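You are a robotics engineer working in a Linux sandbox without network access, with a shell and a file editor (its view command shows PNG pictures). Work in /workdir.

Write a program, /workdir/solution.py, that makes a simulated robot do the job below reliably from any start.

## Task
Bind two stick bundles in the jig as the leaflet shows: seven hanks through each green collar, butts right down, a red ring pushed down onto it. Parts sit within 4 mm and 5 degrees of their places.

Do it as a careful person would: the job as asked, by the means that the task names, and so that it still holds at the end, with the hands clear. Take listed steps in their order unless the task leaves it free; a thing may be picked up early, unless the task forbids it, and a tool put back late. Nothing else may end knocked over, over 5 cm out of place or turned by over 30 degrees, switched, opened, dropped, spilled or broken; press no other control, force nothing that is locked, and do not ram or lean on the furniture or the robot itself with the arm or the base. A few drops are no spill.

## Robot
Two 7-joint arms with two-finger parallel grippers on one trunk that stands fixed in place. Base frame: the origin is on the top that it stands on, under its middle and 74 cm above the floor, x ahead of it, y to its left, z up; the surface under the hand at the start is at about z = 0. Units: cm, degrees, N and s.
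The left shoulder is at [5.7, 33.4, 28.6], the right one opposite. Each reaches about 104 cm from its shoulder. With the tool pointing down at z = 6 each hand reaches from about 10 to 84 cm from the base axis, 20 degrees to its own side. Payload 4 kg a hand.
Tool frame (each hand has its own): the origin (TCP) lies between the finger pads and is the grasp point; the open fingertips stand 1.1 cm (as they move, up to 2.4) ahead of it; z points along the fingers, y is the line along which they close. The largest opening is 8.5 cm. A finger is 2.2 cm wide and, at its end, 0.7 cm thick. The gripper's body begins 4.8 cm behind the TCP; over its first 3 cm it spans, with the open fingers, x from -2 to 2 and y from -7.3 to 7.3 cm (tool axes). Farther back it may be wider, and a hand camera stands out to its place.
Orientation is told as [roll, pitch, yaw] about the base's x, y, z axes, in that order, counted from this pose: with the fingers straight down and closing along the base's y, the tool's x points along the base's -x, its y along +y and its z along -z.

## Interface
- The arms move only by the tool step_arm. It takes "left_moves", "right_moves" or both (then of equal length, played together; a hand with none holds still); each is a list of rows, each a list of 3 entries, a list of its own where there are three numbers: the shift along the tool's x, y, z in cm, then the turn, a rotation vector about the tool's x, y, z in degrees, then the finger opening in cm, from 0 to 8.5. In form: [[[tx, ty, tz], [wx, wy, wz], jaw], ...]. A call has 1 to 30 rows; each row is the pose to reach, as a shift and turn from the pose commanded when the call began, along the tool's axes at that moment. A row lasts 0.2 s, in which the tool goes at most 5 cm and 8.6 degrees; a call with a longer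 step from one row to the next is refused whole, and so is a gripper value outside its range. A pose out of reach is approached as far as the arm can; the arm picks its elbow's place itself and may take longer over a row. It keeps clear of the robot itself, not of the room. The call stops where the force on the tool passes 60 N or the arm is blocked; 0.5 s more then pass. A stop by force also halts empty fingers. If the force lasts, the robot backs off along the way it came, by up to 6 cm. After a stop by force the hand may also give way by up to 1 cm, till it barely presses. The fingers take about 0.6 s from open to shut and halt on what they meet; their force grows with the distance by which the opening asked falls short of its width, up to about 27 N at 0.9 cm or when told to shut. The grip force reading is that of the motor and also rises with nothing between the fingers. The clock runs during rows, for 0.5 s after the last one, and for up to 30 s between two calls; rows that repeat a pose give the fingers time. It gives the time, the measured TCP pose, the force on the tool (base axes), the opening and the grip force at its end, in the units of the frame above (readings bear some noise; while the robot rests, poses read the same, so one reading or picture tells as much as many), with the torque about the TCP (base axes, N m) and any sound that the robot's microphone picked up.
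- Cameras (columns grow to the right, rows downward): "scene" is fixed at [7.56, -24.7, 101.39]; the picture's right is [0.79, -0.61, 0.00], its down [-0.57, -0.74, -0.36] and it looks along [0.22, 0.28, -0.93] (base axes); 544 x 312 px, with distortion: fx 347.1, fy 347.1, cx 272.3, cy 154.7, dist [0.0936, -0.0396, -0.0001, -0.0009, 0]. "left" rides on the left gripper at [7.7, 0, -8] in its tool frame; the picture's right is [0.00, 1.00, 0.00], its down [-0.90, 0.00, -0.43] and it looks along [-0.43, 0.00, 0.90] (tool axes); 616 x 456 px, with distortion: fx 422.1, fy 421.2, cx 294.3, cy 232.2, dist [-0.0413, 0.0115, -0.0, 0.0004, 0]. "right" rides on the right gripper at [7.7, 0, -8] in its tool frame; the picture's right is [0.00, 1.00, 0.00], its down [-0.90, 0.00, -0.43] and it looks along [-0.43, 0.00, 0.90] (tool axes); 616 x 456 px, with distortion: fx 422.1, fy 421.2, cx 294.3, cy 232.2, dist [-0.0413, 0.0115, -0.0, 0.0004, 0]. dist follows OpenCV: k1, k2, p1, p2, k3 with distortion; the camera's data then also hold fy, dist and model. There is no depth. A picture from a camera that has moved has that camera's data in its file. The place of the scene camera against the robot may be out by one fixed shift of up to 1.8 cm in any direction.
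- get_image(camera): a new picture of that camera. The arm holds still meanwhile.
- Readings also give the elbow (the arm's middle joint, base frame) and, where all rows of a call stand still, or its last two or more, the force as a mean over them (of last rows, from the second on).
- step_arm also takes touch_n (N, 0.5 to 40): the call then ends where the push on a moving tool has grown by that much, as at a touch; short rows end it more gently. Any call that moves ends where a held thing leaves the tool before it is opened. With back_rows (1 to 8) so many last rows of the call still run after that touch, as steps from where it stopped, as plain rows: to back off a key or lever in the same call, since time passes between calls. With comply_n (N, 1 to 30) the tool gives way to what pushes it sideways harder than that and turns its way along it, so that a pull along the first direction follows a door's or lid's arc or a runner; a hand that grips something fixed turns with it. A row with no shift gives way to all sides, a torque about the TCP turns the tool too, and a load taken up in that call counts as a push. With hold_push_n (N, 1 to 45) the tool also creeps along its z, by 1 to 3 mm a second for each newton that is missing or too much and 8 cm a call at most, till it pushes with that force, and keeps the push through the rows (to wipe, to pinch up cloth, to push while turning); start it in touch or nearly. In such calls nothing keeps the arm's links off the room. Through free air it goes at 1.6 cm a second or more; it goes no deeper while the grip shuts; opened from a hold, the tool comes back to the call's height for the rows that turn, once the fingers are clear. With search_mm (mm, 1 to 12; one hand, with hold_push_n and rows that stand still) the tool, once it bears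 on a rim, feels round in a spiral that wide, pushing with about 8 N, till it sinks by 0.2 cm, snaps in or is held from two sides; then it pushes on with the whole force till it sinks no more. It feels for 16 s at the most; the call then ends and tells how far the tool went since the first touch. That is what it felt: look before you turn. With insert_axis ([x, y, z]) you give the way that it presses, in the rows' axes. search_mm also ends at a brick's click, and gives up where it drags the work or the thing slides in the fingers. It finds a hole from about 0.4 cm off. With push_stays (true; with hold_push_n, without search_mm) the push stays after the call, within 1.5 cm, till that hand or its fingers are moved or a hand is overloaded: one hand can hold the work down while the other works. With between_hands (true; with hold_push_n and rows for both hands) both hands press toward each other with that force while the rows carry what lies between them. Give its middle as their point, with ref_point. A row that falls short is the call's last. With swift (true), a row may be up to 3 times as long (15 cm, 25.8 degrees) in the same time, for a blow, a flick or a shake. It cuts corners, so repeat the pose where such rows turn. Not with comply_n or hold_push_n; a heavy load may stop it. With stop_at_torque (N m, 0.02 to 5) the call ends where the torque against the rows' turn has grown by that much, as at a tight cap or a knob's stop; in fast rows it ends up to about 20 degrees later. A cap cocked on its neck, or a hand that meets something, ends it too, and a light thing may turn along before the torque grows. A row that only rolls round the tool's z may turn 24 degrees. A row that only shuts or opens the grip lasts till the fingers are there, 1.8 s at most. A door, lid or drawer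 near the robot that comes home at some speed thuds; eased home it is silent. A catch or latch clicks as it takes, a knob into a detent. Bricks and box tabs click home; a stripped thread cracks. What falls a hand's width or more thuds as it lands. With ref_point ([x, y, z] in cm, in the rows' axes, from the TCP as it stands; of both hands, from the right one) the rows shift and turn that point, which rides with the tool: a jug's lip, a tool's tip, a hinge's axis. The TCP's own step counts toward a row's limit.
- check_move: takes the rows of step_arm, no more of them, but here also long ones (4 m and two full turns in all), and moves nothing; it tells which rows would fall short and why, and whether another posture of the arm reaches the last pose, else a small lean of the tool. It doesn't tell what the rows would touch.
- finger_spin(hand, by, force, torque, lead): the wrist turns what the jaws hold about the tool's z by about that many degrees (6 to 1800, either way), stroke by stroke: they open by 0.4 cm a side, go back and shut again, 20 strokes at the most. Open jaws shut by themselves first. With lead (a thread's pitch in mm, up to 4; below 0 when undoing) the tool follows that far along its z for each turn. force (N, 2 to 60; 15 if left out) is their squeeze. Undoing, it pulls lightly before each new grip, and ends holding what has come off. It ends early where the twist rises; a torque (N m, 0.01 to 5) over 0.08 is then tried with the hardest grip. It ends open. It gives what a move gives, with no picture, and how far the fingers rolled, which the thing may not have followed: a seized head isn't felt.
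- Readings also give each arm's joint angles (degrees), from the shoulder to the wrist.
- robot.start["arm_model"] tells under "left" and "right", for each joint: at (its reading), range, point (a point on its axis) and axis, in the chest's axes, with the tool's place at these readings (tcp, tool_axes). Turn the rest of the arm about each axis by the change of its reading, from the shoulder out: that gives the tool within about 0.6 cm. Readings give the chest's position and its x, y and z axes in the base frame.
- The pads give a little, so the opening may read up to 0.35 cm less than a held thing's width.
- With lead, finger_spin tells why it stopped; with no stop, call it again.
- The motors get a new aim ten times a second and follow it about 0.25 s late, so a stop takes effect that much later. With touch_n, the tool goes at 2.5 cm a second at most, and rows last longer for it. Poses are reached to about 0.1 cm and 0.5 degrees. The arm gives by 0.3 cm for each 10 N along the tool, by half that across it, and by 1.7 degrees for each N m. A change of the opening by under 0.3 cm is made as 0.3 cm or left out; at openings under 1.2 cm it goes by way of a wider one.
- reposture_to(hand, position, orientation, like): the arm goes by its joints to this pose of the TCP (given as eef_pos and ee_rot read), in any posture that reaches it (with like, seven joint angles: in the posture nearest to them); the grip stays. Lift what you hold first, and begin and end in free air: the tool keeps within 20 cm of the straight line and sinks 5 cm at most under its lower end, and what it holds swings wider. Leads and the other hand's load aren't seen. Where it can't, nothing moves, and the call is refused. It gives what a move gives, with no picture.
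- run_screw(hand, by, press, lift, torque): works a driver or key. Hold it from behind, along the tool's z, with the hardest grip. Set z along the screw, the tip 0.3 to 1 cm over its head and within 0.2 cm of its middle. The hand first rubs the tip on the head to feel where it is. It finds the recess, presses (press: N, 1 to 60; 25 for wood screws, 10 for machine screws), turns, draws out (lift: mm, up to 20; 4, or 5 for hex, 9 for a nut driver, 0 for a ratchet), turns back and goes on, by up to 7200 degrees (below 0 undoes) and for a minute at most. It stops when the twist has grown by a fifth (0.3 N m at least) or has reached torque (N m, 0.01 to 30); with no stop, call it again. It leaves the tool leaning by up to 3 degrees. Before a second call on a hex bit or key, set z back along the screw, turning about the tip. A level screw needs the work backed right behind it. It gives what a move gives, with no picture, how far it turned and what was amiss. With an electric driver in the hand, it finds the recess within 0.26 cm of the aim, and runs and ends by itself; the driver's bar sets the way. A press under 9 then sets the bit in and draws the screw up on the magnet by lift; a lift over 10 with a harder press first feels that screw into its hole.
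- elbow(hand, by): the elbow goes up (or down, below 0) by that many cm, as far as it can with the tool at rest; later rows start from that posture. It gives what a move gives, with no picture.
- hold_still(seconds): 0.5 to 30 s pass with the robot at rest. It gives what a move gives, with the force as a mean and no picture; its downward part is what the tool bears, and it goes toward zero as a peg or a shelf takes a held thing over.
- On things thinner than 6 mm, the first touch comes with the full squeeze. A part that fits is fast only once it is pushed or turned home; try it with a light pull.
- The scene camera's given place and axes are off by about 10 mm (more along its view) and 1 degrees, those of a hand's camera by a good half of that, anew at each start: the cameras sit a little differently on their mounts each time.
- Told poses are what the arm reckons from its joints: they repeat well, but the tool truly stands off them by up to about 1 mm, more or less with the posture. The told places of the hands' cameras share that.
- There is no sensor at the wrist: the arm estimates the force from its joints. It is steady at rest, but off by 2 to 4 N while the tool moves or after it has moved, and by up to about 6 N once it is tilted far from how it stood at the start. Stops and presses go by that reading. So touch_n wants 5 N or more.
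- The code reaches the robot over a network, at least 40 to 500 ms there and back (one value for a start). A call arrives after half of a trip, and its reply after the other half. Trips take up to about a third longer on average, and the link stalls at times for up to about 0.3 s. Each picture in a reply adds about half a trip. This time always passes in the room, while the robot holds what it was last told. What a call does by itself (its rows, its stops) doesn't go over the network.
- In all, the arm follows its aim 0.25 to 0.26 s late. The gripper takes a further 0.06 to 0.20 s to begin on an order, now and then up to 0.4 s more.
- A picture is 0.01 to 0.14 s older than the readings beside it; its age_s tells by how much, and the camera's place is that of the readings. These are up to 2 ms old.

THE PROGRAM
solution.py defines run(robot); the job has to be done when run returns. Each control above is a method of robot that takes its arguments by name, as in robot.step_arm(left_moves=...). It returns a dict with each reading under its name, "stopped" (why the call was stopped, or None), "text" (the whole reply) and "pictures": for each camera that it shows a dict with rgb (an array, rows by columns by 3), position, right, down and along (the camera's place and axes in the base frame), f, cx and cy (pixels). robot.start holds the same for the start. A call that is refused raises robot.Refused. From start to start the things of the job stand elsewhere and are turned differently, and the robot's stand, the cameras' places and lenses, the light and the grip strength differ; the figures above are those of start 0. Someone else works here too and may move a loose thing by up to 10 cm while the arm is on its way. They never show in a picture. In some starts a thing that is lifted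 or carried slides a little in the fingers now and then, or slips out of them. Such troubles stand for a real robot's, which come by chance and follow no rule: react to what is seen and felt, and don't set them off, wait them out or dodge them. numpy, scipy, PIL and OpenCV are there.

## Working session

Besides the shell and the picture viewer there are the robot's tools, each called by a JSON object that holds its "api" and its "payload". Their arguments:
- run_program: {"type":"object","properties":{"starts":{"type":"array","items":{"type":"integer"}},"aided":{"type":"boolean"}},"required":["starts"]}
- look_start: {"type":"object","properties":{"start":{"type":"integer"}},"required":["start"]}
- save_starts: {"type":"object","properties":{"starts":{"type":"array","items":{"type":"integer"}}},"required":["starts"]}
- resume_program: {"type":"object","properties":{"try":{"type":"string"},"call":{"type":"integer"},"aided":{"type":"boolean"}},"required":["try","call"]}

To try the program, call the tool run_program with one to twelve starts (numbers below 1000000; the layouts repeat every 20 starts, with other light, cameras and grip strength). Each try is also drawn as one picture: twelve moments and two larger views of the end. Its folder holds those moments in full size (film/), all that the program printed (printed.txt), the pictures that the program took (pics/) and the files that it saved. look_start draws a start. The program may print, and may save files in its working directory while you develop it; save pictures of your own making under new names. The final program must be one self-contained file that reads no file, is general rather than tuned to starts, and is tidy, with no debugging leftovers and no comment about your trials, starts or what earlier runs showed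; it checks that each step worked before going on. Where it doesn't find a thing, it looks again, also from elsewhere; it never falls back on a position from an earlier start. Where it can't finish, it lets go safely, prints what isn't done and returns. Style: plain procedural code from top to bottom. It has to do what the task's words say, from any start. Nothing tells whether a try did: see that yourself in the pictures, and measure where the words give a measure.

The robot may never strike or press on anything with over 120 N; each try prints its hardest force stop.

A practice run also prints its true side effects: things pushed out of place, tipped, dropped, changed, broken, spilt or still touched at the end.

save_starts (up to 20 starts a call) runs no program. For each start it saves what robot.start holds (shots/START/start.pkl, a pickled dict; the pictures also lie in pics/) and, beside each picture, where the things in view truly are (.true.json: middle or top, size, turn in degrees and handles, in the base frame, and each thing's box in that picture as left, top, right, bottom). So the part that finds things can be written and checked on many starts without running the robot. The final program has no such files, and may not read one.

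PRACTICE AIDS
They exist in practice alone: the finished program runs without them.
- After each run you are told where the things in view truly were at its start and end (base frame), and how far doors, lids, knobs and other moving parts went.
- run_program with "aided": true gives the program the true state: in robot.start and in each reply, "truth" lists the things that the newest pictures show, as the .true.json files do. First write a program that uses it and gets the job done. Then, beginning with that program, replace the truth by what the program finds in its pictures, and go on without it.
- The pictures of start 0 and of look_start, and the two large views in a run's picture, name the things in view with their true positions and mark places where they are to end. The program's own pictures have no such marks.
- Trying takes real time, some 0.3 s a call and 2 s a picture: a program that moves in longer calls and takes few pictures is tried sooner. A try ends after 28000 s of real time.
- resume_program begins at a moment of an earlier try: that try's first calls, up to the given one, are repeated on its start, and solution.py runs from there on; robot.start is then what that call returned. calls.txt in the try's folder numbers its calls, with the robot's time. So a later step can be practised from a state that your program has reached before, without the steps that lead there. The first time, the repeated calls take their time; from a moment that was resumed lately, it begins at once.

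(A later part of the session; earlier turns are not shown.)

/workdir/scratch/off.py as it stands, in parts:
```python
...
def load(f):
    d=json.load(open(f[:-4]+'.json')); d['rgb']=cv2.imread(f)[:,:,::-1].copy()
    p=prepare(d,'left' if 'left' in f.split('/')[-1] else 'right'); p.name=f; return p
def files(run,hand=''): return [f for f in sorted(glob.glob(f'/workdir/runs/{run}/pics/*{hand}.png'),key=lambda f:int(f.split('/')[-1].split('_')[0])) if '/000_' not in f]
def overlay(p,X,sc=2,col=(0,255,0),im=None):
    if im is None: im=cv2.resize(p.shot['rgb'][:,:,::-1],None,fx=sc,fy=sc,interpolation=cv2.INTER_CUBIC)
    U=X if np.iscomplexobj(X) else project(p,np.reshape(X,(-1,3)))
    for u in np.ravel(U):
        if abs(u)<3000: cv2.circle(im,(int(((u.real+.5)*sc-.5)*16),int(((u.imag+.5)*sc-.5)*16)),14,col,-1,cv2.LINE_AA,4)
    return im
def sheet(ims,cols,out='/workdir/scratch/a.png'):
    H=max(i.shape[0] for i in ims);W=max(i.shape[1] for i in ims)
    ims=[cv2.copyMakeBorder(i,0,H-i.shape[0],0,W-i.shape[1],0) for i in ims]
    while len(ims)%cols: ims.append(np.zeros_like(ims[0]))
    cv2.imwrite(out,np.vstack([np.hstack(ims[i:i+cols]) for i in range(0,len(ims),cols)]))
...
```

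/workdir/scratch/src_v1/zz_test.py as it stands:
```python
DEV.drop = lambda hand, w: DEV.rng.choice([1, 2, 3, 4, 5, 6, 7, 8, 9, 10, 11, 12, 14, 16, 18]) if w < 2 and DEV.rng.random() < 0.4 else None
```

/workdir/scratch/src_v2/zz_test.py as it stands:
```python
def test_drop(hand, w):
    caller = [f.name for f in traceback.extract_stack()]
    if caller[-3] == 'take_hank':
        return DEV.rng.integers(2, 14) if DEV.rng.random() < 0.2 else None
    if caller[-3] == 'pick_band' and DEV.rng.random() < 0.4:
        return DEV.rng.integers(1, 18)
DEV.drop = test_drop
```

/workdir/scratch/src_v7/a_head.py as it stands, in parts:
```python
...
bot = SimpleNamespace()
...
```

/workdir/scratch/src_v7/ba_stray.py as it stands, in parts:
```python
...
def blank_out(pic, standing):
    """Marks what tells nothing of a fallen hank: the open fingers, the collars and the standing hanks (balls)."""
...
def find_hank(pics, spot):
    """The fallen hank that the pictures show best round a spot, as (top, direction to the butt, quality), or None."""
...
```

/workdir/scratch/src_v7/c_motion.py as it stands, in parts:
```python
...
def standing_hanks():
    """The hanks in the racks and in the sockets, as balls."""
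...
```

View /workdir/scratch/a.png

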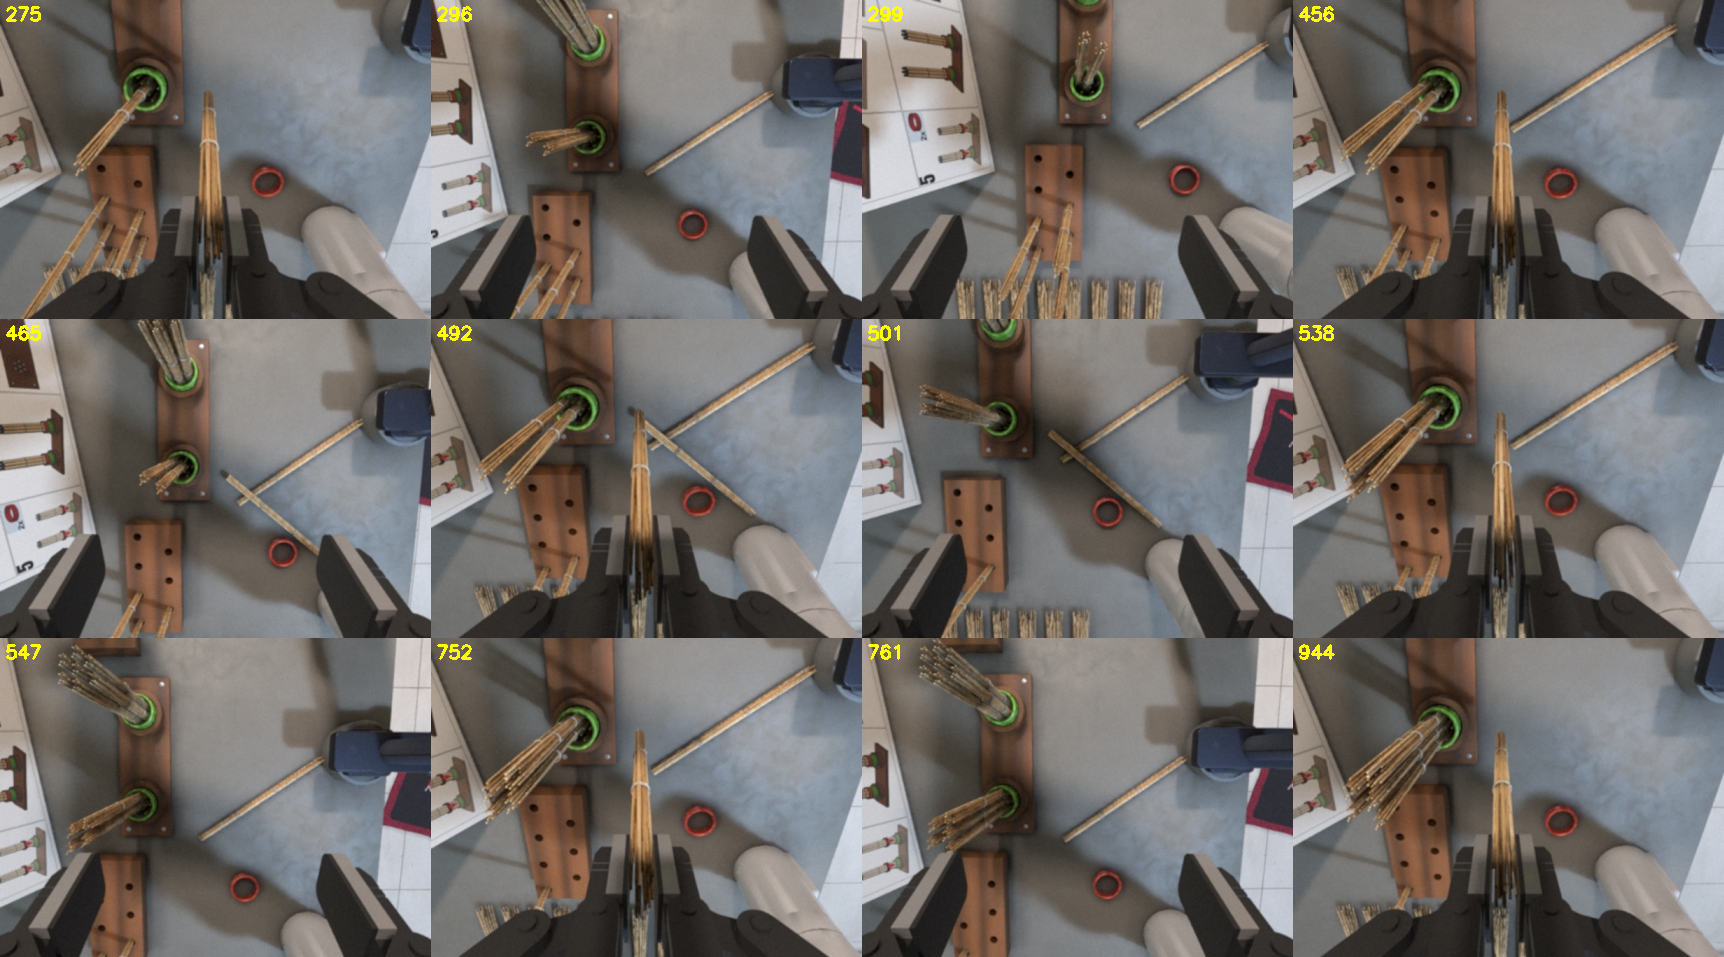

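```bash
cd /workdir && cat build.sh src/z_dev.py && cp -r src scratch/src_v8 && ./build.sh
```

```text
#!/bin/sh
cd /workdir; cat src/[a-z]*_*.py > solution.py; python3 -c "import solution"


import builtins, traceback, pickle, base64, os
np.set_printoptions(precision=2, suppress=True, linewidth=200)
LOG, STATES, SHOTS = [], {}, []
DEV = SimpleNamespace(countdown=None, resume=None, body=None, drop=lambda hand, w: None, rng=None, first=0)
def note(*a):
    LOG.append(f"{bot.now['clock']:6.1f} " + ' '.join(str(np.round(x, 2) if isinstance(x, (float, np.floating)) else x) for x in a))
def snapshot(label=''):
    STATES[bot.robot.n] = pickle.dumps({k: v for k, v in vars(bot).items() if k not in ('robot', 'now')})
    LOG.append(f"       # state {bot.robot.n} {label}")
class Spy:
    def __init__(self, robot): self.robot = robot; self.n = DEV.first
    def __getattr__(self, name):
        f = getattr(self.robot, name)
        if not callable(f) or name == 'Refused': return f
        def call(**k):
            h = k.get('hand') or ('left' if 'left_moves' in k else 'right')
            rows, dropped = k.get(h + '_moves'), False
            if name == 'step_arm' and DEV.countdown is not None and DEV.countdown[0] == h:
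                if not bot.held[h]: DEV.countdown = None
                elif DEV.countdown[1] < len(rows):
                    i = DEV.countdown[1]; DEV.countdown = None; dropped = True
                    k[h + '_moves'] = rows[:i] + [[r[0], r[1], bot.held[h] + 1.0] for r in rows[i:i + 2]]
                else: DEV.countdown = (h, DEV.countdown[1] - len(rows))
            r = f(**k); self.n += 1
            if dropped:
                r = dict(f(**{h + '_moves': [[[0, 0, 0], [0, 0, 0], 0]]})); self.n += 1
                r['stopped'] = 'test drop'; note('EVENT test drop', h, r[h + '_eef_pos'])
            if name == 'get_image':
                LOG.append(f"       #{self.n} pic {k['camera']}")
                SHOTS.append(dict(n=self.n, camera=k['camera'], position=r['pictures'][k['camera']]['position'], truth=r.get('truth'), state=pickle.dumps({k: v for k, v in vars(bot).items() if k not in ('robot', 'now')}), now={k: v for k, v in bot.now.items() if k not in ('pictures', 'truth', 'text', 'arm_model')}))
            elif name == 'check_move': pass
            else:
                heard = [l for l in r['text'].split('\n') if l.startswith('heard')]
                LOG.append(f"       #{self.n} {name[:4]} {h} t{r['clock']} {r[h + '_eef_pos']} {r[h + '_ee_rot']} F{r[h + '_force']} w{r[h + '_gripper_width']} q{np.round(r[h + '_joint angles']).astype(int)} e{np.round(r[h + '_elbow']).astype(int)} {(r['stopped'] or '')[:110]} {heard or ''}")
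            return r
        return call
real_grasp = grasp
def grasp(hand, *a, **k):
    real_grasp(hand, *a, **k)
    rows = DEV.drop(hand, bot.held[hand])
    DEV.countdown = None if rows is None else (hand, int(rows))
real_attempt = attempt
def attempt(step, *a, **k):
    snapshot(f'{step.__name__} {a}')
    return real_attempt(step, *a, **k)
real_run = run
def run(robot):
    DEV.rng = np.random.default_rng(int(abs(sum(robot.start['left_eef_pos']) + robot.start['pictures']['scene']['rgb'].sum() if 'scene' in robot.start.get('pictures', {}) else 1)))
    try:
        if DEV.resume:
            bot.robot, bot.now = Spy(robot), robot.start
            vars(bot).update(pickle.loads(base64.b64decode(DEV.resume)))
            DEV.body()
        else:
            real_run(Spy(robot))
    except Exception:
        LOG.append(traceback.format_exc()); print(traceback.format_exc()[-400:])
    finally:
        open('log.txt', 'w').write('\n'.join(LOG) + '\n')
        pickle.dump(STATES, open('states.pkl', 'wb')); pickle.dump(SHOTS, open('shots.pkl', 'wb'))
```

{"api": "run_program", "payload": {"starts": [271,272], "aided": true}}

```text
start 271: the program ran to its end; ended at 876 s after 477 calls; force stops 0; side effects: none; picture: runs/063_start271/film.png
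truly, at the start (base frame, cm): palm stick hank middle [42.6, 34.5, 13.3], turned -90.0 degrees; palm stick hank middle [42.6, 29.5, 13.3], turned -90.0 degrees; palm stick hank middle [42.6, 24.5, 13.3], turned -90.0 degrees; palm stick hank middle [42.6, 19.5, 13.3], turned -90.0 degrees; palm stick hank middle [37.6, 32.0, 13.3], turned -90.0 degrees; palm stick hank middle [37.6, 27.0, 13.3], turned -90.0 degrees; palm stick hank middle [37.6, 22.0, 13.3], turned -90.0 degrees; green raffia collar middle [25.9, 19.6, 1.4], turned 148.0 degrees; red raffia ring middle [17.6, 23.3, 0.8], turned 8.0 degrees; palm stick hank middle [42.6, -17.5, 13.3], turned -90.0 degrees; palm stick hank middle [42.6, -22.5, 13.3], turned -90.0 degrees; palm stick hank middle [42.6, -27.5, 13.3], turned -90.0 degrees; palm stick hank middle [42.6, -32.5, 13.3], turned -90.0 degrees; palm stick hank middle [37.6, -20.0, 13.3], turned -90.0 degrees; palm stick hank middle [37.6, -25.0, 13.3], turned -90.0 degrees; palm stick hank middle [37.6, -30.0, 13.3], turned -90.0 degrees
truly, at the end (base frame, cm): palm stick hank middle [33.4, 8.7, 13.7], turned -88.0 degrees; palm stick hank middle [34.5, 9.4, 13.7], turned -90.0 degrees; palm stick hank middle [35.7, 8.7, 13.7], turned -90.0 degrees; palm stick hank middle [34.5, 8.0, 13.7], turned -90.0 degrees; palm stick hank middle [33.2, 7.3, 13.7], turned -90.0 degrees; palm stick hank middle [34.4, 6.6, 13.7], turned -90.0 degrees; palm stick hank middle [35.7, 7.4, 13.7], turned -90.0 degrees; green raffia collar middle [34.4, 8.0, 4.8], turned 150.0 degrees; red raffia ring middle [34.5, 8.0, 7.0], turned -90.0 degrees; palm stick hank middle [34.5, -6.0, 13.7], turned -90.0 degrees; palm stick hank middle [35.7, -6.7, 13.7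], turned -90.0 degrees; palm stick hank middle [34.5, -7.3, 13.7], turned -90.0 degrees; palm stick hank middle [33.4, -6.7, 13.7], turned -90.0 degrees; palm stick hank middle [35.8, -5.3, 13.7], turned -89.0 degrees; palm stick hank middle [34.5, -4.6, 13.7], turned -90.0 degrees; palm stick hank middle [33.3, -5.3, 13.7], turned -90.0 degrees
Both bundles are bound.

start 272: the program ran to its end; ended at 892 s after 480 calls; force stops 0; side effects: none; picture: runs/063_start272/film.png
truly, at the start (base frame, cm): palm stick hank middle [37.6, 29.5, 13.3], turned -90.0 degrees; palm stick hank middle [37.6, 24.5, 13.3], turned -90.0 degrees; palm stick hank middle [37.6, 19.5, 13.3], turned -90.0 degrees; palm stick hank middle [37.6, 14.5, 13.3], turned -90.0 degrees; palm stick hank middle [32.6, 27.0, 13.3], turned -90.0 degrees; palm stick hank middle [32.6, 22.0, 13.3], turned -90.0 degrees; palm stick hank middle [32.6, 17.0, 13.3], turned -90.0 degrees; green raffia collar middle [18.8, 5.8, 1.4], turned -14.0 degrees; red raffia ring middle [23.2, 16.0, 0.8], turned 104.0 degrees; palm stick hank middle [37.6, -22.5, 13.3], turned -90.0 degrees; palm stick hank middle [37.6, -27.5, 13.3], turned -90.0 degrees; palm stick hank middle [37.6, -32.5, 13.3], turned -90.0 degrees; palm stick hank middle [37.6, -37.5, 13.3], turned -90.0 degrees; palm stick hank middle [32.6, -25.0, 13.3], turned -90.0 degrees; palm stick hank middle [32.6, -30.0, 13.3], turned -90.0 degrees; palm stick hank middle [32.6, -35.0, 13.3], turned -90.0 degrees
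truly, at the end (base frame, cm): palm stick hank middle [28.4, 3.7, 13.7], turned -90.0 degrees; palm stick hank middle [29.5, 4.4, 13.7], turned -90.0 degrees; palm stick hank middle [30.6, 3.7, 13.7], turned -90.0 degrees; palm stick hank middle [29.5, 3.0, 13.7], turned -90.0 degrees; palm stick hank middle [28.3, 2.3, 13.7], turned -90.0 degrees; palm stick hank middle [29.5, 1.6, 13.7], turned -90.0 degrees; palm stick hank middle [30.7, 2.2, 13.7], turned -90.0 degrees; green raffia collar middle [29.5, 3.0, 4.8], turned 16.0 degrees; red raffia ring middle [29.5, 3.0, 7.0], turned 30.0 degrees; palm stick hank middle [29.5, -11.0, 13.7], turned -90.0 degrees; palm stick hank middle [30.7, -11.7, 13.7], turned -90.0 degrees; palm stick hank middle [29.6, -12.4, 13.7], turned -89.0 degrees; palm stick hank middle [28.4, -11.6, 13.7], turned -90.0 degrees; palm stick hank middle [30.8, -10.3, 13.7], turned -90.0 degrees; palm stick hank middle [29.4, -9.5, 13.7], turned -90.0 degrees; palm stick hank middle [28.3, -10.3, 13.7], turned -90.0 degrees
Both bundles are bound.
```

```bash
cd /workdir && md5sum solution.py scratch/final_v3.py; ls scratch | tr '\n' ' '; echo; ls runs | tail -4; grep -n "# state" runs/063_start272/log.txt | tr '\n' ';' | cut -c1-1800
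```

```text
07af2c5866dd7d7e7ab3df055f7ea91f  solution.py
6d94dbba652fc84836395fd2b7fd7944  scratch/final_v3.py
a.png b.png base.py body.txt cal.pkl cases.pkl cases.py chain.py collect1.py cover.py drops.py ends.py ev.sh ev014.pkl exp1.py fin.py final.py final_v1.py final_v2.py final_v3.py geo1.py geo2.py geo3.py geo4.py geo5.py hank1.py keep.py lg.sh lp.py m_left_0.png m_left_12.png m_left_18.png m_left_6.png m_right_0.png m_right_12.png m_right_18.png m_right_6.png m_scene_0.png m_scene_18.png m_scene_9.png map.py mkcases.py mont.py notes.md off.py r246.py resume.py runs.pkl s0.png src_v1 src_v2 src_v3 src_v4 src_v5 src_v6 src_v7 src_v8 sub.py t.py t1.py t2.py t3.py t4.py t5.py t6.py t7.py t8.py t9.py thr.py tilt.py v.py vis.py zz_drop_all.py zz_drop_bands.py zz_drop_hanks.py 
062_start278
062_start279
063_start271
063_start272
5:       # state 4 learn_jig ('left',);21:       # state 25 learn_rack ('left',);26:       # state 28 learn_jig ('right',);44:       # state 51 learn_rack ('right',);49:       # state 54 seat_collar ('right',);113:       # state 102 seat_collar ('left',);158:       # state 137 add_hank ('left',);174:       # state 149 add_hank ('right',);192:       # state 163 add_hank ('right',);208:       # state 175 add_hank ('right',);224:       # state 187 add_hank ('right',);240:       # state 199 add_hank ('right',);256:       # state 211 add_hank ('right',);272:       # state 223 add_hank ('right',);288:       # state 235 add_hank ('left',);306:       # state 249 add_hank ('left',);322:       # state 261 add_hank ('left',);338:       # state 273 add_hank ('left',);354:       # state 285 add_hank ('left',);370:       # state 297 add_hank ('left',);386:       # state 309 straighten ('left',);400:       # state 320 fit_ring ('left',);478:       # state 377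 straighten ('left',);492:       # state 388 straighten ('right',);508:       # state 401 fit_ring ('right',);600:       # state 467 straighten ('right',);
```

```bash
cd /workdir && cat scratch/resume.py; echo ---; cat scratch/lg.sh; echo ---; cat scratch/zz_drop_hanks.py; echo ---; echo ---; awk '$1>=240 && $1<=272 {printf "%s:%s:%s ", $1,$2, substr($4,1,1) substr($4,6,1)}' runs/062_start272/calls.txt; echo; awk '$1>=236 && $1<=300 {printf "%s:%s:%s ", $1,$2, substr($4,1,1) substr($4,6,1)}' runs/062_start271/calls.txt
```

```text
"""usage: resume.py RUN N BODY (N: state or picture number) -> writes src/zz_test.py"""
import pickle,sys,base64
run,n,body=sys.argv[1],int(sys.argv[2]),sys.argv[3]
st=pickle.load(open(f'/workdir/runs/{run}/states.pkl','rb'))
if n in st: s=st[n]
else:
    shot=[x for x in pickle.load(open(f'/workdir/runs/{run}/shots.pkl','rb')) if x['n']==n][0]
    s=pickle.dumps({**pickle.loads(shot['state']),'now':shot['now']})
open('/workdir/src/zz_test.py','w').write(f"DEV.resume, DEV.first = {base64.b64encode(s)!r}, {n}\ndef body():\n    "+body.replace('\\n','\n    ')+"\nDEV.body = body\n")
---
#!/bin/sh
# usage: lg.sh RUN T0 T1 : compact log between two times
python3 - "$@" <<'P'
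import sys,re
run,a,b=sys.argv[1],float(sys.argv[2]),float(sys.argv[3]); t=0
for l in open(f'/workdir/runs/{run}/log.txt'):
    m=re.search(r' t(\d+\.\d)',l) if l.lstrip().startswith('#') else re.match(r' *(\d+\.\d) ',l)
    if m: t=float(m.group(1))
    if a<=t<=b and not any(k in l for k in (' refine ',' level ',' band ')):
        l=re.sub(r'stopped in row (\d+) \(\w+ hand\): the force on the tool (\w+).*',r'STOP \1 \2',l)
        l=re.sub(r'-?\d+\.\d+',lambda m:('%.1f'%float(m.group())).replace('-0.0','0').replace('.0',''),l) if l.lstrip().startswith('#') else l
        print(re.sub(r' +',' ',l.replace(',','').replace('step ','').replace('left','L').replace('right','R')).strip()[:170])
P
---
def test_drop(hand, w):
    fresh = traceback.extract_stack()[-3].name == 'take_hank'
    return DEV.rng.choice([1, 2, 3, 4, 5, 6, 7, 8, 9, 10, 11, 12, 14, 16]) if fresh and DEV.rng.random() < 0.35 else None
DEV.drop = test_drop
---
---
240:419.3:sa 241:422.1:sa 242:422.2:gm 243:426.0:sa 244:432.1:sa 245:433.1:sa 246:434.3:sa 247:435.1:sa 248:436.4:sa 249:438.4:sa 250:440.9:sa 251:442.6:sa 252:444.1:sa 253:446.5:sa 254:446.7:gm 255:447.9:sa 256:448.8:sa 257:453.9:rt 258:454.8:sa 259:455.9:rt 260:457.4:sa 261:457.5:c_ 262:460.9:sa 263:461.0:gm 264:461.2:c_ 265:463.1:sa 266:463.2:gm 267:463.4:c_ 268:465.6:sa 269:465.8:gm 270:466.0:c_ 271:468.7:sa 272:468.8:gm 
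236:399.5:sa 237:400.9:sa 238:402.9:sa 239:403.1:gm 240:406.8:sa 241:413.0:sa 242:414.2:sa 243:415.4:sa 244:416.2:sa 245:417.4:sa 246:419.4:sa 247:421.9:sa 248:423.7:sa 249:425.1:sa 250:427.4:sa 251:428.4:sa 252:432.1:rt 253:432.9:sa 254:433.8:rt 255:435.6:sa 256:435.7:c_ 257:438.5:sa 258:438.6:gm 259:438.8:c_ 260:440.6:sa 261:440.7:gm 262:440.9:c_ 263:443.1:sa 264:443.2:gm 265:443.4:c_ 266:445.6:sa 267:445.7:gm 268:445.9:c_ 269:448.4:sa 270:448.7:gm 271:479.6:sa 272:484.1:rt 273:484.8:c_ 274:485.6:sa 275:486.4:rt 276:487.6:sa 277:492.4:sa 278:495.6:sa 279:496.6:sa 280:498.2:sa 281:500.6:sa 282:507.2:sa 283:508.0:sa 284:509.0:sa 285:513.7:sa 286:516.6:sa 287:519.0:sa 288:519.8:sa 289:527.3:rt 290:528.1:sa 291:529.0:rt 292:534.6:sa 293:535.6:sa 294:537.6:sa 295:541.6:sa 296:542.8:sa 297:543.8:sa 298:545.9:sa 299:554.3:rt 300:555.1:sa 
```

```bash
cd /workdir && sed -n 1,140p src/b_vision.py
```

```text
# ---------------------------------------------------------------- pictures

def prepare(shot, hand):
    """A picture with its camera and the measures of colour and edges that the finders use."""
    rgb = shot['rgb'].astype(np.float32)
    log = np.log(cv2.GaussianBlur(rgb, (0, 0), 0.7) + 12)
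    slope = cv2.Sobel(log, -1, 1, 0, scale=1 / 8) + 1j * cv2.Sobel(log, -1, 0, 1, scale=1 / 8)
    square = (slope ** 2).sum(2)
    red = log @ np.float32([1, -2, 1])
    return SimpleNamespace(
        hand=hand, shot=shot, log=log, red=red - np.median(red), yellow=log @ np.float32([0.5, 0.5, -1]),
        straw=cv2.GaussianBlur(log @ np.float32([-0.75, 2.5, -1.5]), (0, 0), 1.0),
        edges=square / (abs(square) + 0.002), origin=np.array(shot['position'], float),
        axes=np.column_stack([shot['right'], shot['down'], shot['along']]))


def camera(pic):
    """The true place and axes of a picture's camera."""
    mount = bot.mount[pic.hand]
    return pic.origin + pic.axes @ mount[:3], pic.axes @ Rotation.from_rotvec(mount[3:], degrees=True).as_matrix()


def project(pic, points):
    """Pixels (column + 1j * row) of points in the base frame."""
    eye, axes = camera(pic)
    seen, shot = (points - eye) @ axes, pic.shot
    ray = (seen[..., 0] + 1j * seen[..., 1]) / np.maximum(seen[..., 2], 1)
    r2 = np.minimum(abs(ray) ** 2, 1.5)
    k1, k2, p1, p2, _ = shot['dist']
    ray = ray * (1 + k1 * r2 + k2 * r2 ** 2) + 2 * r2 * (p2 + 1j * p1) + ray ** 2 * (p2 - 1j * p1)
    return shot['f'] * ray.real + shot['cx'] + 1j * (shot['fy'] * ray.imag + shot['cy'])


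def back_project(pic, pixel, z):
    """The point at height z that a pixel shows."""
    eye, axes = camera(pic)
    shot = pic.shot
    lens = np.array([[shot['f'], 0, shot['cx']], [0, shot['fy'], shot['cy']], [0, 0, 1]])
    ray = axes @ [*cv2.undistortPoints(np.array([[pixel]], float), lens, np.array(shot['dist'], float))[0, 0], 1]
    return eye + ray * (z - eye[2]) / min(ray[2], -0.05)


def sample(image, pixels, order=1):
    return map_coordinates(image, [pixels.imag, pixels.real], order=order, mode='nearest')


def inside(pic, pixels):
    rows, columns = pic.red.shape
    return (abs(pixels.real - columns / 2) < columns / 2 - 4) & (abs(pixels.imag - rows / 2) < rows / 2 - 4)


# ---------------------------------------------------------------- outlines: arrays of (point, tangent)

def circle(x, y, z, radius, count):
    angle = np.arange(count) * 2 * np.pi / count
    out = np.column_stack([np.cos(angle), np.sin(angle), 0 * angle])
    return np.stack([[x, y, z] + radius * out, np.cross(UP, out)], 1)


def rectangle(half_x, half_y, z):
    sides = [[[x, y, z], [0, 1, 0]] for x in (-half_x, half_x) for y in np.arange(0.5 - half_y, half_y, 0.5)]
    ends = [[[x, y, z], [1, 0, 0]] for y in (-half_y, half_y) for x in np.arange(0.5 - half_x, half_x, 0.25)]
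    return np.array(sides + ends)


def turned(yaw):
    return Rotation.from_euler('z', yaw, degrees=True).as_matrix()


def at(place, x, y, z):
    """The base frame's point for a point given in the axes of a place."""
    return turned(place[2]) @ [x, y, z] + [*place[:2], 0]


def placed(outline, place):
    return outline @ turned(place[2]).T + [[*place[:2], 0], [0, 0, 0]]


def trace(pic, outline):
    """Pixels of an outline, and its normals there."""
    pixels = project(pic, outline[..., 0, :])
    ahead = project(pic, outline[..., 0, :] + 0.01 * outline[..., 1, :]) - pixels
    return pixels, 1j * ahead / (abs(ahead) + 1e-9)


def match(pic, outline, reach, step):
    """Shifts of an outline on a level grid, and how well each follows the picture's edges (up to 1)."""
    xs, ys = (np.arange(-r, r + step / 2, step) for r in reach)
    shifts = np.stack(np.meshgrid(xs, ys, 0.0, indexing='ij'), -1)[:, :, 0]
    score = 0
    for (point, _), normal in zip(outline, trace(pic, outline)[1]):
        pixels = project(pic, point + shifts)
        score = score + (sample(pic.edges, pixels, 0) / normal ** 2).real * inside(pic, pixels)
    return shifts, score / len(outline)


def edges_near(pic, outline, reach):
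    """The strongest edge across each point of an outline: pixels, normals and whether there is one."""
    pixels, normals = trace(pic, outline)
    steps = np.arange(-reach - 0.5, reach + 0.6, 0.1)
    across = pixels[:, None] + steps * normals[:, None]
    light = np.exp(pic.log)
    slope = np.linalg.norm([gaussian_filter1d(sample(light[..., c], across), 5, order=1, mode='nearest')
                            for c in range(3)], axis=0)
    best = slope.argmax(1)
    found = (abs(steps[best]) < reach - 0.3) & (slope.max(1) > 0.4) & inside(pic, pixels)
    return pixels + steps[best] * normals, normals, found


def misfit(pic, outline, edges):
    pixels, normals, found = edges
    return ((project(pic, outline[:, 0]) - pixels) / normals).real[found]


# ---------------------------------------------------------------- the jig and the racks

RIM = np.concatenate([circle(0, 0, RIM_Z, radius, 48) for radius in (3.36, 2.63)])
JIG = np.concatenate([placed(RIM, (0, y, 0)) for y in (-SOCKET_Y, SOCKET_Y)]
                     + [circle(x, y, 1.33, 0.35, 10) for x in (-3, 3) for y in (-11.8, 11.8)])
RACK = rectangle(4.5, 9.5, RACK_Z)


def find_jig(pic):
    """The jig's place, from the rims of its two sockets, or None."""
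    middle = back_project(pic, (pic.shot['cx'], pic.shot['cy']), 0)
    shifts, score = match(pic, placed(RIM[::2], (*middle[:2], 0)), (30, 30), 0.2)
    peaks = (score == maximum_filter(score, 15)) & (score > 0.3)
    pairs = [(s + t, a, b) for (s, a), (t, b) in combinations(zip(score[peaks], shifts[peaks] + middle), 2)
             if abs(np.linalg.norm(a - b) - 2 * SOCKET_Y) < 0.7]
    if not pairs:
        return None
    _, a, b = max(pairs, key=lambda pair: pair[0])
    along = (a - b) * np.sign(a[1] - b[1])
    return np.array([*(a + b)[:2] / 2, np.degrees(np.arctan2(-along[0], along[1]))])


def calibrate(hand, pics, place):
    """Fits the hand camera's mount and the jig's place to several views. Returns the place, or None."""
```

```bash
cd /workdir && grep "# state.*add_hank ('left" runs/063_start271/log.txt | tr -s ' ' | tr '\n' ';'; python3 - <<'E'
import pickle
st=pickle.load(open('runs/063_start271/states.pkl','rb'))
for n,s in st.items():
    d=pickle.loads(s)
    if len(d['cells']['left'])==2: print(n,d['cells'],d['holes'],d['strays'],d['aim'],d['working'],d['jaw'])
E
```

```text
 # state 142 add_hank ('left',); # state 240 add_hank ('left',); # state 254 add_hank ('left',); # state 266 add_hank ('left',); # state 278 add_hank ('left',); # state 290 add_hank ('left',); # state 302 add_hank ('left',);254 {'left': [None, 30], 'right': [None, 30, 330, 90, 270, 150, 210]} {'left': [2, 3, 4, 5, 6], 'right': []} {'left': [], 'right': []} {'left': array([35.70784051,  7.52340442, 31.        , 90.21451552,  0.        ,
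        0.        ]), 'right': array([ 38., -42.,  44., -90.,   0.,   0.])} left {'left': 0.0, 'right': 0.0}<stdin>:4: DeprecationWarning: Pickle, copy, and deepcopy support will be removed from itertools in Python 3.14.
```

```bash
cd /workdir && python3 scratch/resume.py 063_start271 254 "bot.holes['left'].pop(0); bot.strays['left'].append(np.array([27.,16,33])); bot.jaw['left']=8.5\ntake_bearings('left'); take_bearings('right'); bot.aim['left'][3:]=[90,0,0]\nattempt(add_hank,'left',2)" 2>/dev/null && ./build.sh 2>/dev/null; echo built
```

```text
built
```

{"api": "resume_program", "payload": {"try": "062_start271", "call": 254, "aided": true}}

```text
start 271: the program ran to its end; ended at 643 s after 86 calls; force stops 0; side effects: none; picture: runs/064_start271/film.png
truly, at the start (base frame, cm): palm stick hank middle [42.6, 34.5, 13.3], turned -90.0 degrees; palm stick hank middle [42.6, 29.5, 13.3], turned -90.0 degrees; palm stick hank middle [42.6, 24.5, 13.3], turned -90.0 degrees; palm stick hank middle [42.6, 19.5, 13.3], turned -90.0 degrees; palm stick hank middle [37.6, 32.0, 13.3], turned -90.0 degrees; palm stick hank middle [37.6, 27.0, 13.3], turned -90.0 degrees; palm stick hank middle [37.6, 22.0, 13.3], turned -90.0 degrees; green raffia collar middle [25.9, 19.6, 1.4], turned 148.0 degrees; red raffia ring middle [17.6, 23.3, 0.8], turned 8.0 degrees; palm stick hank middle [42.6, -17.5, 13.3], turned -90.0 degrees; palm stick hank middle [42.6, -22.5, 13.3], turned -90.0 degrees; palm stick hank middle [42.6, -27.5, 13.3], turned -90.0 degrees; palm stick hank middle [42.6, -32.5, 13.3], turned -90.0 degrees; palm stick hank middle [37.6, -20.0, 13.3], turned -90.0 degrees; palm stick hank middle [37.6, -25.0, 13.3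], turned -90.0 degrees; palm stick hank middle [37.6, -30.0, 13.3], turned -90.0 degrees
truly, at the end (base frame, cm): palm stick hank middle [42.6, 34.5, 13.3], turned -90.0 degrees; palm stick hank middle [42.6, 29.5, 13.3], turned -90.0 degrees; palm stick hank middle [35.7, 8.6, 13.7], turned 30.0 degrees; palm stick hank middle [34.5, 8.0, 13.7], turned -90.0 degrees; palm stick hank middle [37.6, 32.0, 13.3], turned -90.0 degrees; palm stick hank middle [37.6, 27.0, 13.3], turned -90.0 degrees; palm stick hank middle [35.7, 7.3, 13.7], turned -90.0 degrees; green raffia collar middle [34.5, 7.9, 4.8], turned 149.0 degrees; red raffia ring middle [17.6, 23.3, 0.8], turned 8.0 degrees; palm stick hank middle [34.5, -6.0, 13.7], turned -90.0 degrees; palm stick hank middle [34.5, -7.3, 13.7], turned -90.0 degrees; palm stick hank middle [33.4, -6.6, 13.7], turned -90.0 degrees; palm stick hank middle [35.7, -5.3, 13.7], turned -90.0 degrees; palm stick hank middle [34.6, -4.7, 13.7], turned -90.0 degrees; palm stick hank middle [33.3, -5.3, 13.7], turned -90.0 degrees; green raffia collar middle [34.5, -6.0, 4.8], turned -150.0 degrees
```

```bash
cd /workdir && cat > scratch/t10.py <<'E'
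import sys; sys.path.insert(0,'/workdir/scratch')
from off import *
import warnings; warnings.simplefilter('ignore')
st=pickle.load(open('/workdir/runs/063_start271/states.pkl','rb'))
vars(bot).update(pickle.loads(st[254])); bot.holes['left'].pop(0)
fs=files('062_start271','left'); by={int(f.split('/')[-1].split('_')[0]):f for f in fs}
ims=[]
for grp in ([296,299,302,305,308],[380,383,386,389,392],[907,910,913,916,919]):
    pics=[load(by[n]) for n in grp]
    for p in pics: blank_out(p,standing_hanks())
    r=find_hank(pics,np.array([27,16,33.]))
    print(grp[0],r and (r[0],r[0]+25*r[1],r[2]))
    if r:
        for p in (pics[0],pics[3]):
            im=overlay(p,[r[0]],1,(0,0,255)); im=overlay(p,[r[0]+25*r[1]],1,(0,255,0),im); ims.append(im)
sheet(ims,3)
E
python3 scratch/t10.py
```

```text
runs [15.6  7.9  0.8] [0.83 0.55 0.01] 0.90 [15.4  7.7  0.7] [0.83 0.55 0.02] 0.90 [15.7  7.9  0.8] [0.83 0.55 0.01] 0.90 [15.3  7.7  0.7] [0.83 0.55 0.02] 0.90
ends -0.15 2.52 1.68
296 (array([5.03, 0.88, 0.63]), array([25.87, 14.69,  0.89]), np.float64(0.9040125957495776))
runs [15.4  7.9  0.7] [0.83 0.56 0.01] 0.90 [15.3  7.9  0.7] [0.83 0.56 0.01] 0.90 [15.3  7.9  0.7] [0.83 0.56 0.01] 0.90 [15.5  8.   0.7] [ 0.83  0.56 -0.  ] 0.90 [17.2  9.1  0.7] [ 0.82  0.56 -0.02] 0.84
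ends -0.2 2.57 1.69
380 (array([5.  , 0.88, 0.69]), array([25.68, 14.92,  0.67]), np.float64(0.8957572034398159))
runs [15.4  8.8  0.8] [ 0.81  0.59 -0.  ] 0.90 [15.6  9.   0.8] [ 0.81  0.59 -0.01] 0.90 [15.4  8.8  0.8] [0.81 0.59 0.  ] 0.90 [15.3  8.7  0.8] [0.81 0.59 0.  ] 0.90
ends -0.05 2.56 1.68
907 (array([5.27, 1.41, 0.84]), array([25.47, 16.14,  0.8 ]), np.float64(0.8997279395976703))
```

View /workdir/runs/062_start271/film.png

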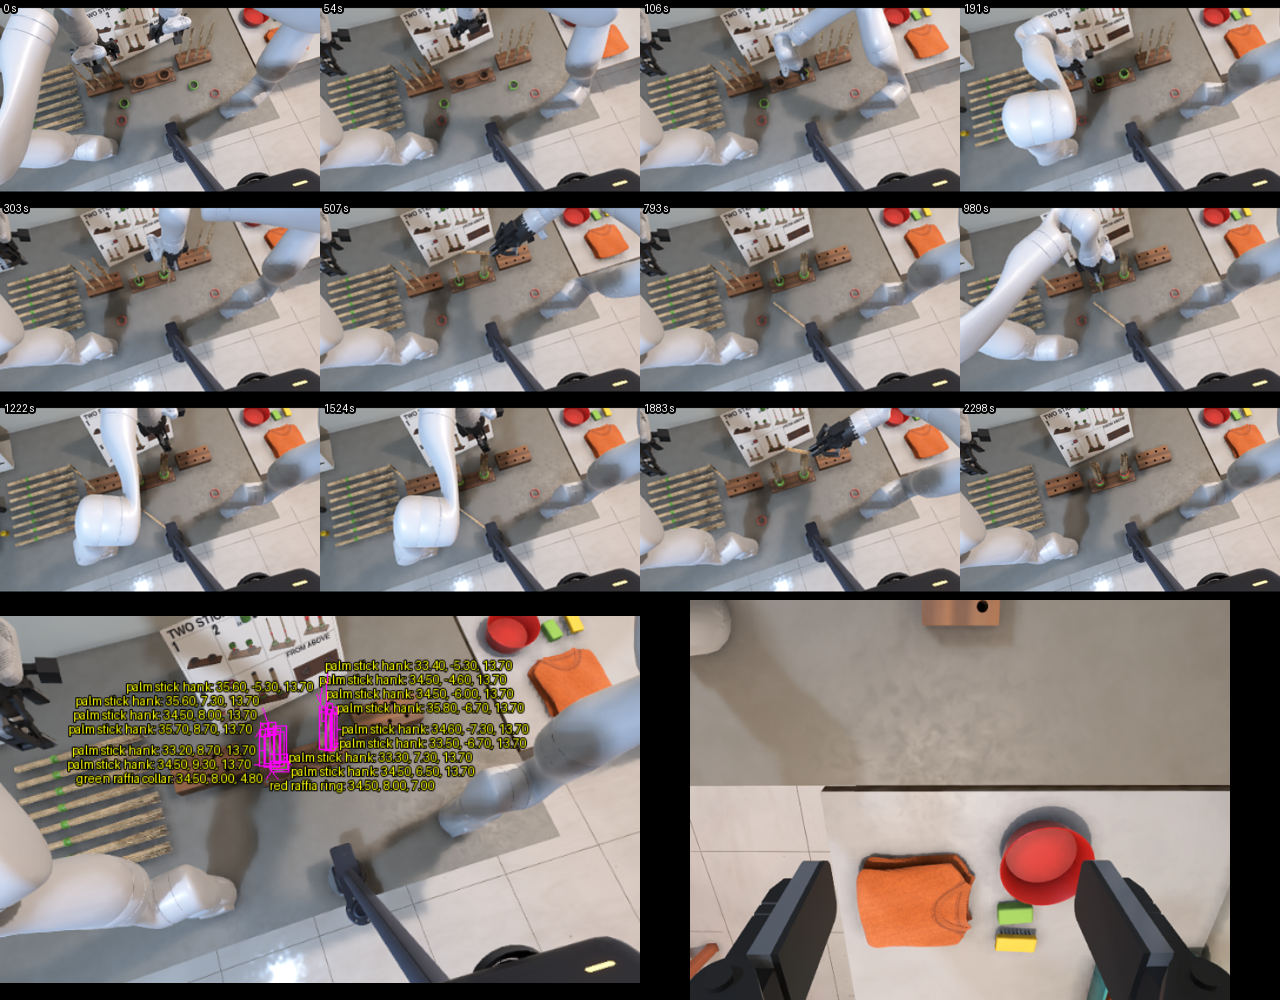

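```bash
cd /workdir && sh scratch/lg.sh 064_start271 440 640 | grep -v pic | cut -c1-150 | head -70
```

```text
#262 L t441.1 [16.9 22.2 40] [0 17.6 89.8] F[-0.4 -0.1 -1] w8.5 q[ -8 -29 -6 111 -20 98 90] e[-14 31 65]
#265 L t443.6 [16.9 2.1 39.9] [0.1 17.5 89.8] F[1 -0.5 0.2] w8.5 q[-19 -21 -52 100 -32 84 58] e[-9 29 68]
#268 L t446.1 [37 2.1 39.8] [0.2 17.6 89.8] F[0.7 -0.9 0.6] w8.5 q[-12 18 -66 81 6 77 39] e[18 37 69]
446.1 runs [15.3 7.7 0.8] [0.83 0.55 0.02] 0.89 [15.4 7.8 0.8] [0.83 0.55 0.02] 0.90 [15.5 7.8 0.8] [0.83 0.55 0.02] 0.90 [15.5 7.8 0.8] [0.83 0.55 0.
446.1 ends -0.1 2.51 1.61
#270 L t469.4 [36.9 2.1 39.8] [0.1 17.6 89.8] F[0.6 -0.8 0.2] w8.5 q[-12 18 -66 82 6 77 39] e[18 37 69]
#271 repo L t473.5 [38 42 44] [0 0 89.8] F[-1.1 -1.6 -0.5] w8.5 q[-23 3 -8 79 0 98 106] e[ 8 34 71]
473.5 EVENT found (array([5.04 0.89 0.55]) array([0.83 0.55 0.02]))
473.5 way R 170 4 44.0 [ 15.44 7.78 2.62 -146.5 0.91 0. ] 1.66
#273 L t474.9 [38 42 44] [0 0 89.8] F[-1.1 -1.6 -0.5] w8.5 q[-23 3 -8 79 0 98 106] e[ 8 34 71]
#274 repo L t476 [38 42 44] [0 0 89.8] F[-1.1 -1.6 -0.5] w8.5 q[-23 3 -8 79 0 98 106] e[ 8 34 71]
#275 R t477.1 [38 -42 44] [-0.2 0.3 -89.9] F[-0.1 0.7 0.5] w3 q[-15 3 1 79 0 98 106] e[ 8 -34 71]
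#276 R t481.8 [15.3 7.7 7.6] [-0.1 0.7 -146.6] F[-0.1 0.5 1.6] w3 q[ 64 35 -20 110 19 38 -62] e[ 17 -12 63]
#277 R t485 [15.2 7.8 2.6] [-0.1 0.6 -146.5] F[-0.2 1.2 0.7] w3 q[ 66 41 -16 112 22 30 -64] e[17 -8 61]
#278 R t486 [15.3 7.8 2.6] [-0.1 0.7 -146.5] F[-0.5 0.4 -0.1] w1.2 q[ 66 40 -16 112 22 30 -64] e[17 -8 61]
#279 R t487.6 [15.4 7.7 8.7] [-0.1 0.3 -146.6] F[-2.3 1.9 -1.6] w1.2 q[ 63 34 -20 109 18 40 -60] e[ 17 -13 64]
#280 R t489.9 [15.4 7.8 32.2] [-0.1 0.3 -146.6] F[0.2 -1.2 -0.1] w1.2 q[ 58 17 -25 86 7 79 -51] e[ 13 -23 69]
#281 R t496.4 [28.1 -8 40] [0.4 -45.4 89.7] F[-0.8 -2.2 -0.8] w1.2 q[ 26 -12 15 116 -44 71 -88] e[ -1 -37 70]
#282 R t497.3 [28.1 -10.1 39.6] [0.4 -45.4 89.6] F[0.1 0.5 1.8] w1.2 q[ 25 -12 18 117 -44 73 -85] e[ -2 -37 70]
#283 L t498.3 [38 42 44] [0 0 89.8] F[-1.1 -1.5 -0.6] w6.5 q[-23 3 -8 79 0 98 106] e[ 8 34 71]
#284 L t503.1 [28.1 3.3 50.4] [44.9 0 179.9] F[0.9 -1.5 1.9] w6.5 q[-14 -12 -25 96 -49 86 -11] e[-2 31 70]
#285 L t505.9 [28.1 -0.2 46.8] [44.8 0 179.9] F[0.6 0.6 1.3] w6.5 q[-12 -10 -31 101 -49 76 -12] e[-1 32 70]
#286 L t507.3 [28.1 -0.3 46.8] [44.7 0 179.9] F[0.2 2.2 1] w1.1 q[-12 -10 -31 100 -49 76 -12] e[-1 32 70]
#287 R t508.5 [28 -10.1 39.6] [0.6 -45.1 89.5] F[0.2 0.2 1.7] w4 q[ 25 -12 18 117 -43 74 -85] e[ -2 -37 70]
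#288 R t509.7 [28 -16.5 46] [0.5 -45.1 89.5] F[-0.2 -1 1.5] w4 q[ 21 -14 25 106 -39 90 -86] e[ -3 -37 69]
#289 R t510.5 [28.1 -16.4 45.9] [0.6 -45.1 89.5] F[-0.2 -1.1 1.4] w4 q[ 21 -14 25 106 -39 90 -86] e[ -3 -37 69]
#290 repo R t521 [38.1 -42 44] [0 0.1 -90.3] F[-1.1 1.9 0] w4 q[-14 3 2 79 0 98 106] e[ 8 -34 71]
#291 L t525.2 [27 8.2 46.8] [3.9 -0.2 98] F[-0.7 1.2 -0.9] w0 q[ 11 7 -42 71 1 106 29] e[11 33 70] stopped in row 19 (L hand): the held thing L the to
525.2 MISHAP add_hank L the part slipped out of the fingers
#292 L t526 [27 8.2 46.8] [4 -0.2 98.1] F[-0.6 1.3 -0.7] w0 q[ 11 7 -42 71 1 106 29] e[11 33 70] ['heard: thud']
#293 repo L t530.7 [38 42.1 44] [-0.1 0.2 90.2] F[-0.1 0.5 -1.7] w0 q[-25 3 -9 79 0 98 105] e[ 8 34 71]
#294 R t531.5 [38.1 -42 44] [0 0.1 -90.3] F[-0.9 1.9 0.2] w4 q[-14 3 2 79 0 98 106] e[ 8 -34 71]
#295 repo R t532.4 [38.1 -42 44] [0 0.1 -90.3] F[-1 1.8 0.2] w4 q[-14 3 2 79 0 98 106] e[ 8 -34 71]
#296 L t534 [38 42 44] [-0.1 0.1 90.1] F[-0.1 0.3 -1.7] w8.5 q[-25 3 -9 79 0 98 105] e[ 8 34 71]
#298 L t537.1 [27 6.2 40] [0.3 17.9 90.2] F[0 0.3 -0.5] w8.5 q[ -3 -6 -36 97 -19 79 58] e[ 1 33 70]
#301 L t539.2 [37.1 14.3 40] [0.2 18 90.1] F[0.1 -0.5 -0.2] w8.5 q[ -9 2 -26 90 -16 83 74] e[ 7 34 71]
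#304 L t541.7 [17 14.3 40] [0 18 90.1] F[-0.6 -0.2 1.8] w8.5 q[-11 -28 -22 109 -28 94 78] e[-14 30 66]
#307 L t544.2 [17 -5.8 40] [0.1 17.9 90.1] F[0.1 1.6 0.4] w8.5 q[-38 -19 -79 91 -32 81 49] e[-6 25 68]
#310 L t546.7 [37 -5.7 39.9] [0.2 17.8 90.1] F[-0.6 0.7 -1.7] w8.5 q[ -97 -28 -107 73 -44 93 73] e[ 7 13 65]
546.7 runs [33.4 16.6 0.7] [-1. -0. -0.01] 0.87 [37. 15.6 7.6] [-0.41 -0.13 0.9 ] 0.35 [37.9 15.9 5.6] [-0.41 -0.13 0.9 ] 0.36 [33.6 16.5 0.7] [1. 0.0
546.7 ends 0.05 2.05 1.19
#312 L t575.3 [37.1 -5.7 40] [0.1 17.9 90.1] F[-0.4 0.6 -2] w8.5 q[ -97 -28 -107 72 -44 93 73] e[ 7 13 65]
#313 repo L t580.8 [38 41.9 44] [0 0 90.1] F[-1.3 1 -0.3] w8.5 q[-18 3 -2 79 0 98 106] e[ 8 34 71]
580.8 EVENT found (array([45.99 16.6 0.82]) array([-1. -0. -0.01]))
580.8 way R 106 4 44.0 [ 25.98 16.51 2.61 -179.75 0.6 0. ] 2.92
#315 L t582.2 [38 42 44] [0 0 90.1] F[-1.3 1 -0.3] w8.5 q[-18 3 -2 79 0 98 106] e[ 8 34 71]
#316 repo L t583 [38 42 44] [0 0 90.1] F[-1.3 0.9 -0.3] w8.5 q[-18 3 -2 79 0 98 106] e[ 8 34 71]
#317 R t584 [38.1 -42 44] [0 0.1 -89.8] F[-1.2 2 0.3] w3 q[-14 3 2 79 0 98 106] e[ 8 -34 71]
#318 R t590.5 [25.9 16.6 7.7] [0.1 0.7 -179.7] F[-1.4 -1.1 -1] w3 q[ 62 45 -11 86 11 50 -76] e[20 -7 58]
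#319 R t593.7 [26 16.5 2.7] [0.1 0.7 -179.7] F[0.9 0.3 0.7] w3 q[ 63 49 -10 87 12 44 -77] e[21 -5 56]
#320 R t594.9 [26 16.5 2.7] [0.1 0.7 -179.7] F[0.7 0.1 0.9] w1.2 q[ 63 49 -10 87 12 44 -77] e[21 -5 56]
#321 R t597.3 [26 16.5 8.5] [0.1 0.7 -179.7] F[1.3 0.7 -1.6] w1.2 q[ 62 44 -11 85 10 52 -76] e[20 -8 59]
#322 R t599.5 [25.9 16.5 32.4] [0.2 0.7 -179.7] F[-0.4 0.2 -0.6] w1.2 q[ 62 32 -14 61 8 88 -73] e[ 17 -14 64]
#323 R t606.2 [28 -13.8 35.7] [-0.2 45.1 -90.3] F[-1.6 -0.5 2.3] w1.2 q[ 17 -10 20 123 -44 74 108] e[ -1 -36 70]
#324 R t607 [28 -15.6 34.3] [-0.1 45.2 -90.3] F[-2.1 0.3 1] w1.2 q[ 15 -9 24 125 -43 75 113] e[ 0 -35 70]
#325 L t608.2 [38 41.9 44] [0 0 90.1] F[-1.4 1 -0.3] w6.5 q[-18 3 -2 79 0 98 106] e[ 8 34 71]
#326 L t612.9 [28 3.3 50.4] [45.1 0.1 179.9] F[-0.3 1.6 1.1] w6.5 q[ -5 -11 -18 96 -48 84 -12] e[-2 33 70]
#327 L t615.8 [28 -0.2 46.8] [45 0.1 180] F[0 1.3 1.7] w6.5 q[ -3 -10 -24 101 -47 74 -13] e[-1 33 70]
#328 L t617.2 [28 -0.2 46.7] [44.9 0.1 180] F[-0.3 1.4 1.6] w1.1 q[ -3 -10 -24 101 -47 74 -13] e[-1 33 70]
#329 R t618.4 [28 -15.6 34.3] [-0.2 45.3 -90.3] F[-2 0 1] w4 q[ 15 -9 24 125 -43 76 113] e[ 0 -35 70]
#330 R t619.6 [28 -22.1 40.6] [0 45.3 -90.3] F[-0.8 -2.7 1] w4 q[ 11 -11 31 113 -37 92 113] e[ -1 -35 70]
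#331 R t620.5 [28 -22 40.6] [-0.2 45.3 -90.3] F[-0.6 -2.5 1] w4 q[ 11 -11 31 113 -37 92 113] e[ -1 -35 70]
#332 repo R t623.1 [38 -42 43.9] [-0.1 0 -89.9] F[-1.3 1.2 -1.7] w4 q[-15 3 1 79 0 98 106] e[ 8 -34 71]
#333 L t628.7 [27 8.2 33] [-0.1 -0.1 90.1] F[1.1 1.7 0.4] w1.1 q[ 18 4 -34 99 2 78 38] e[ 9 33 71]
#334 L t630 [27 8.2 33] [0 -0.1 90.1] F[1.2 1.4 0.5] w1.1 q[ 18 4 -34 99 2 78 38] e[ 9 33 71]
630.0 hank [-0.15 0.15 -0.16 0.02] [-0.09 0.01 -0. ] [31.59 16.54 22.77]
#336 L t633.9 [35.6 8.7 33.1] [-0.1 -0.2 90] F[0 1.1 -0.1] w1.1 q[ 14 13 -32 90 7 80 43] e[15 32 70]
```

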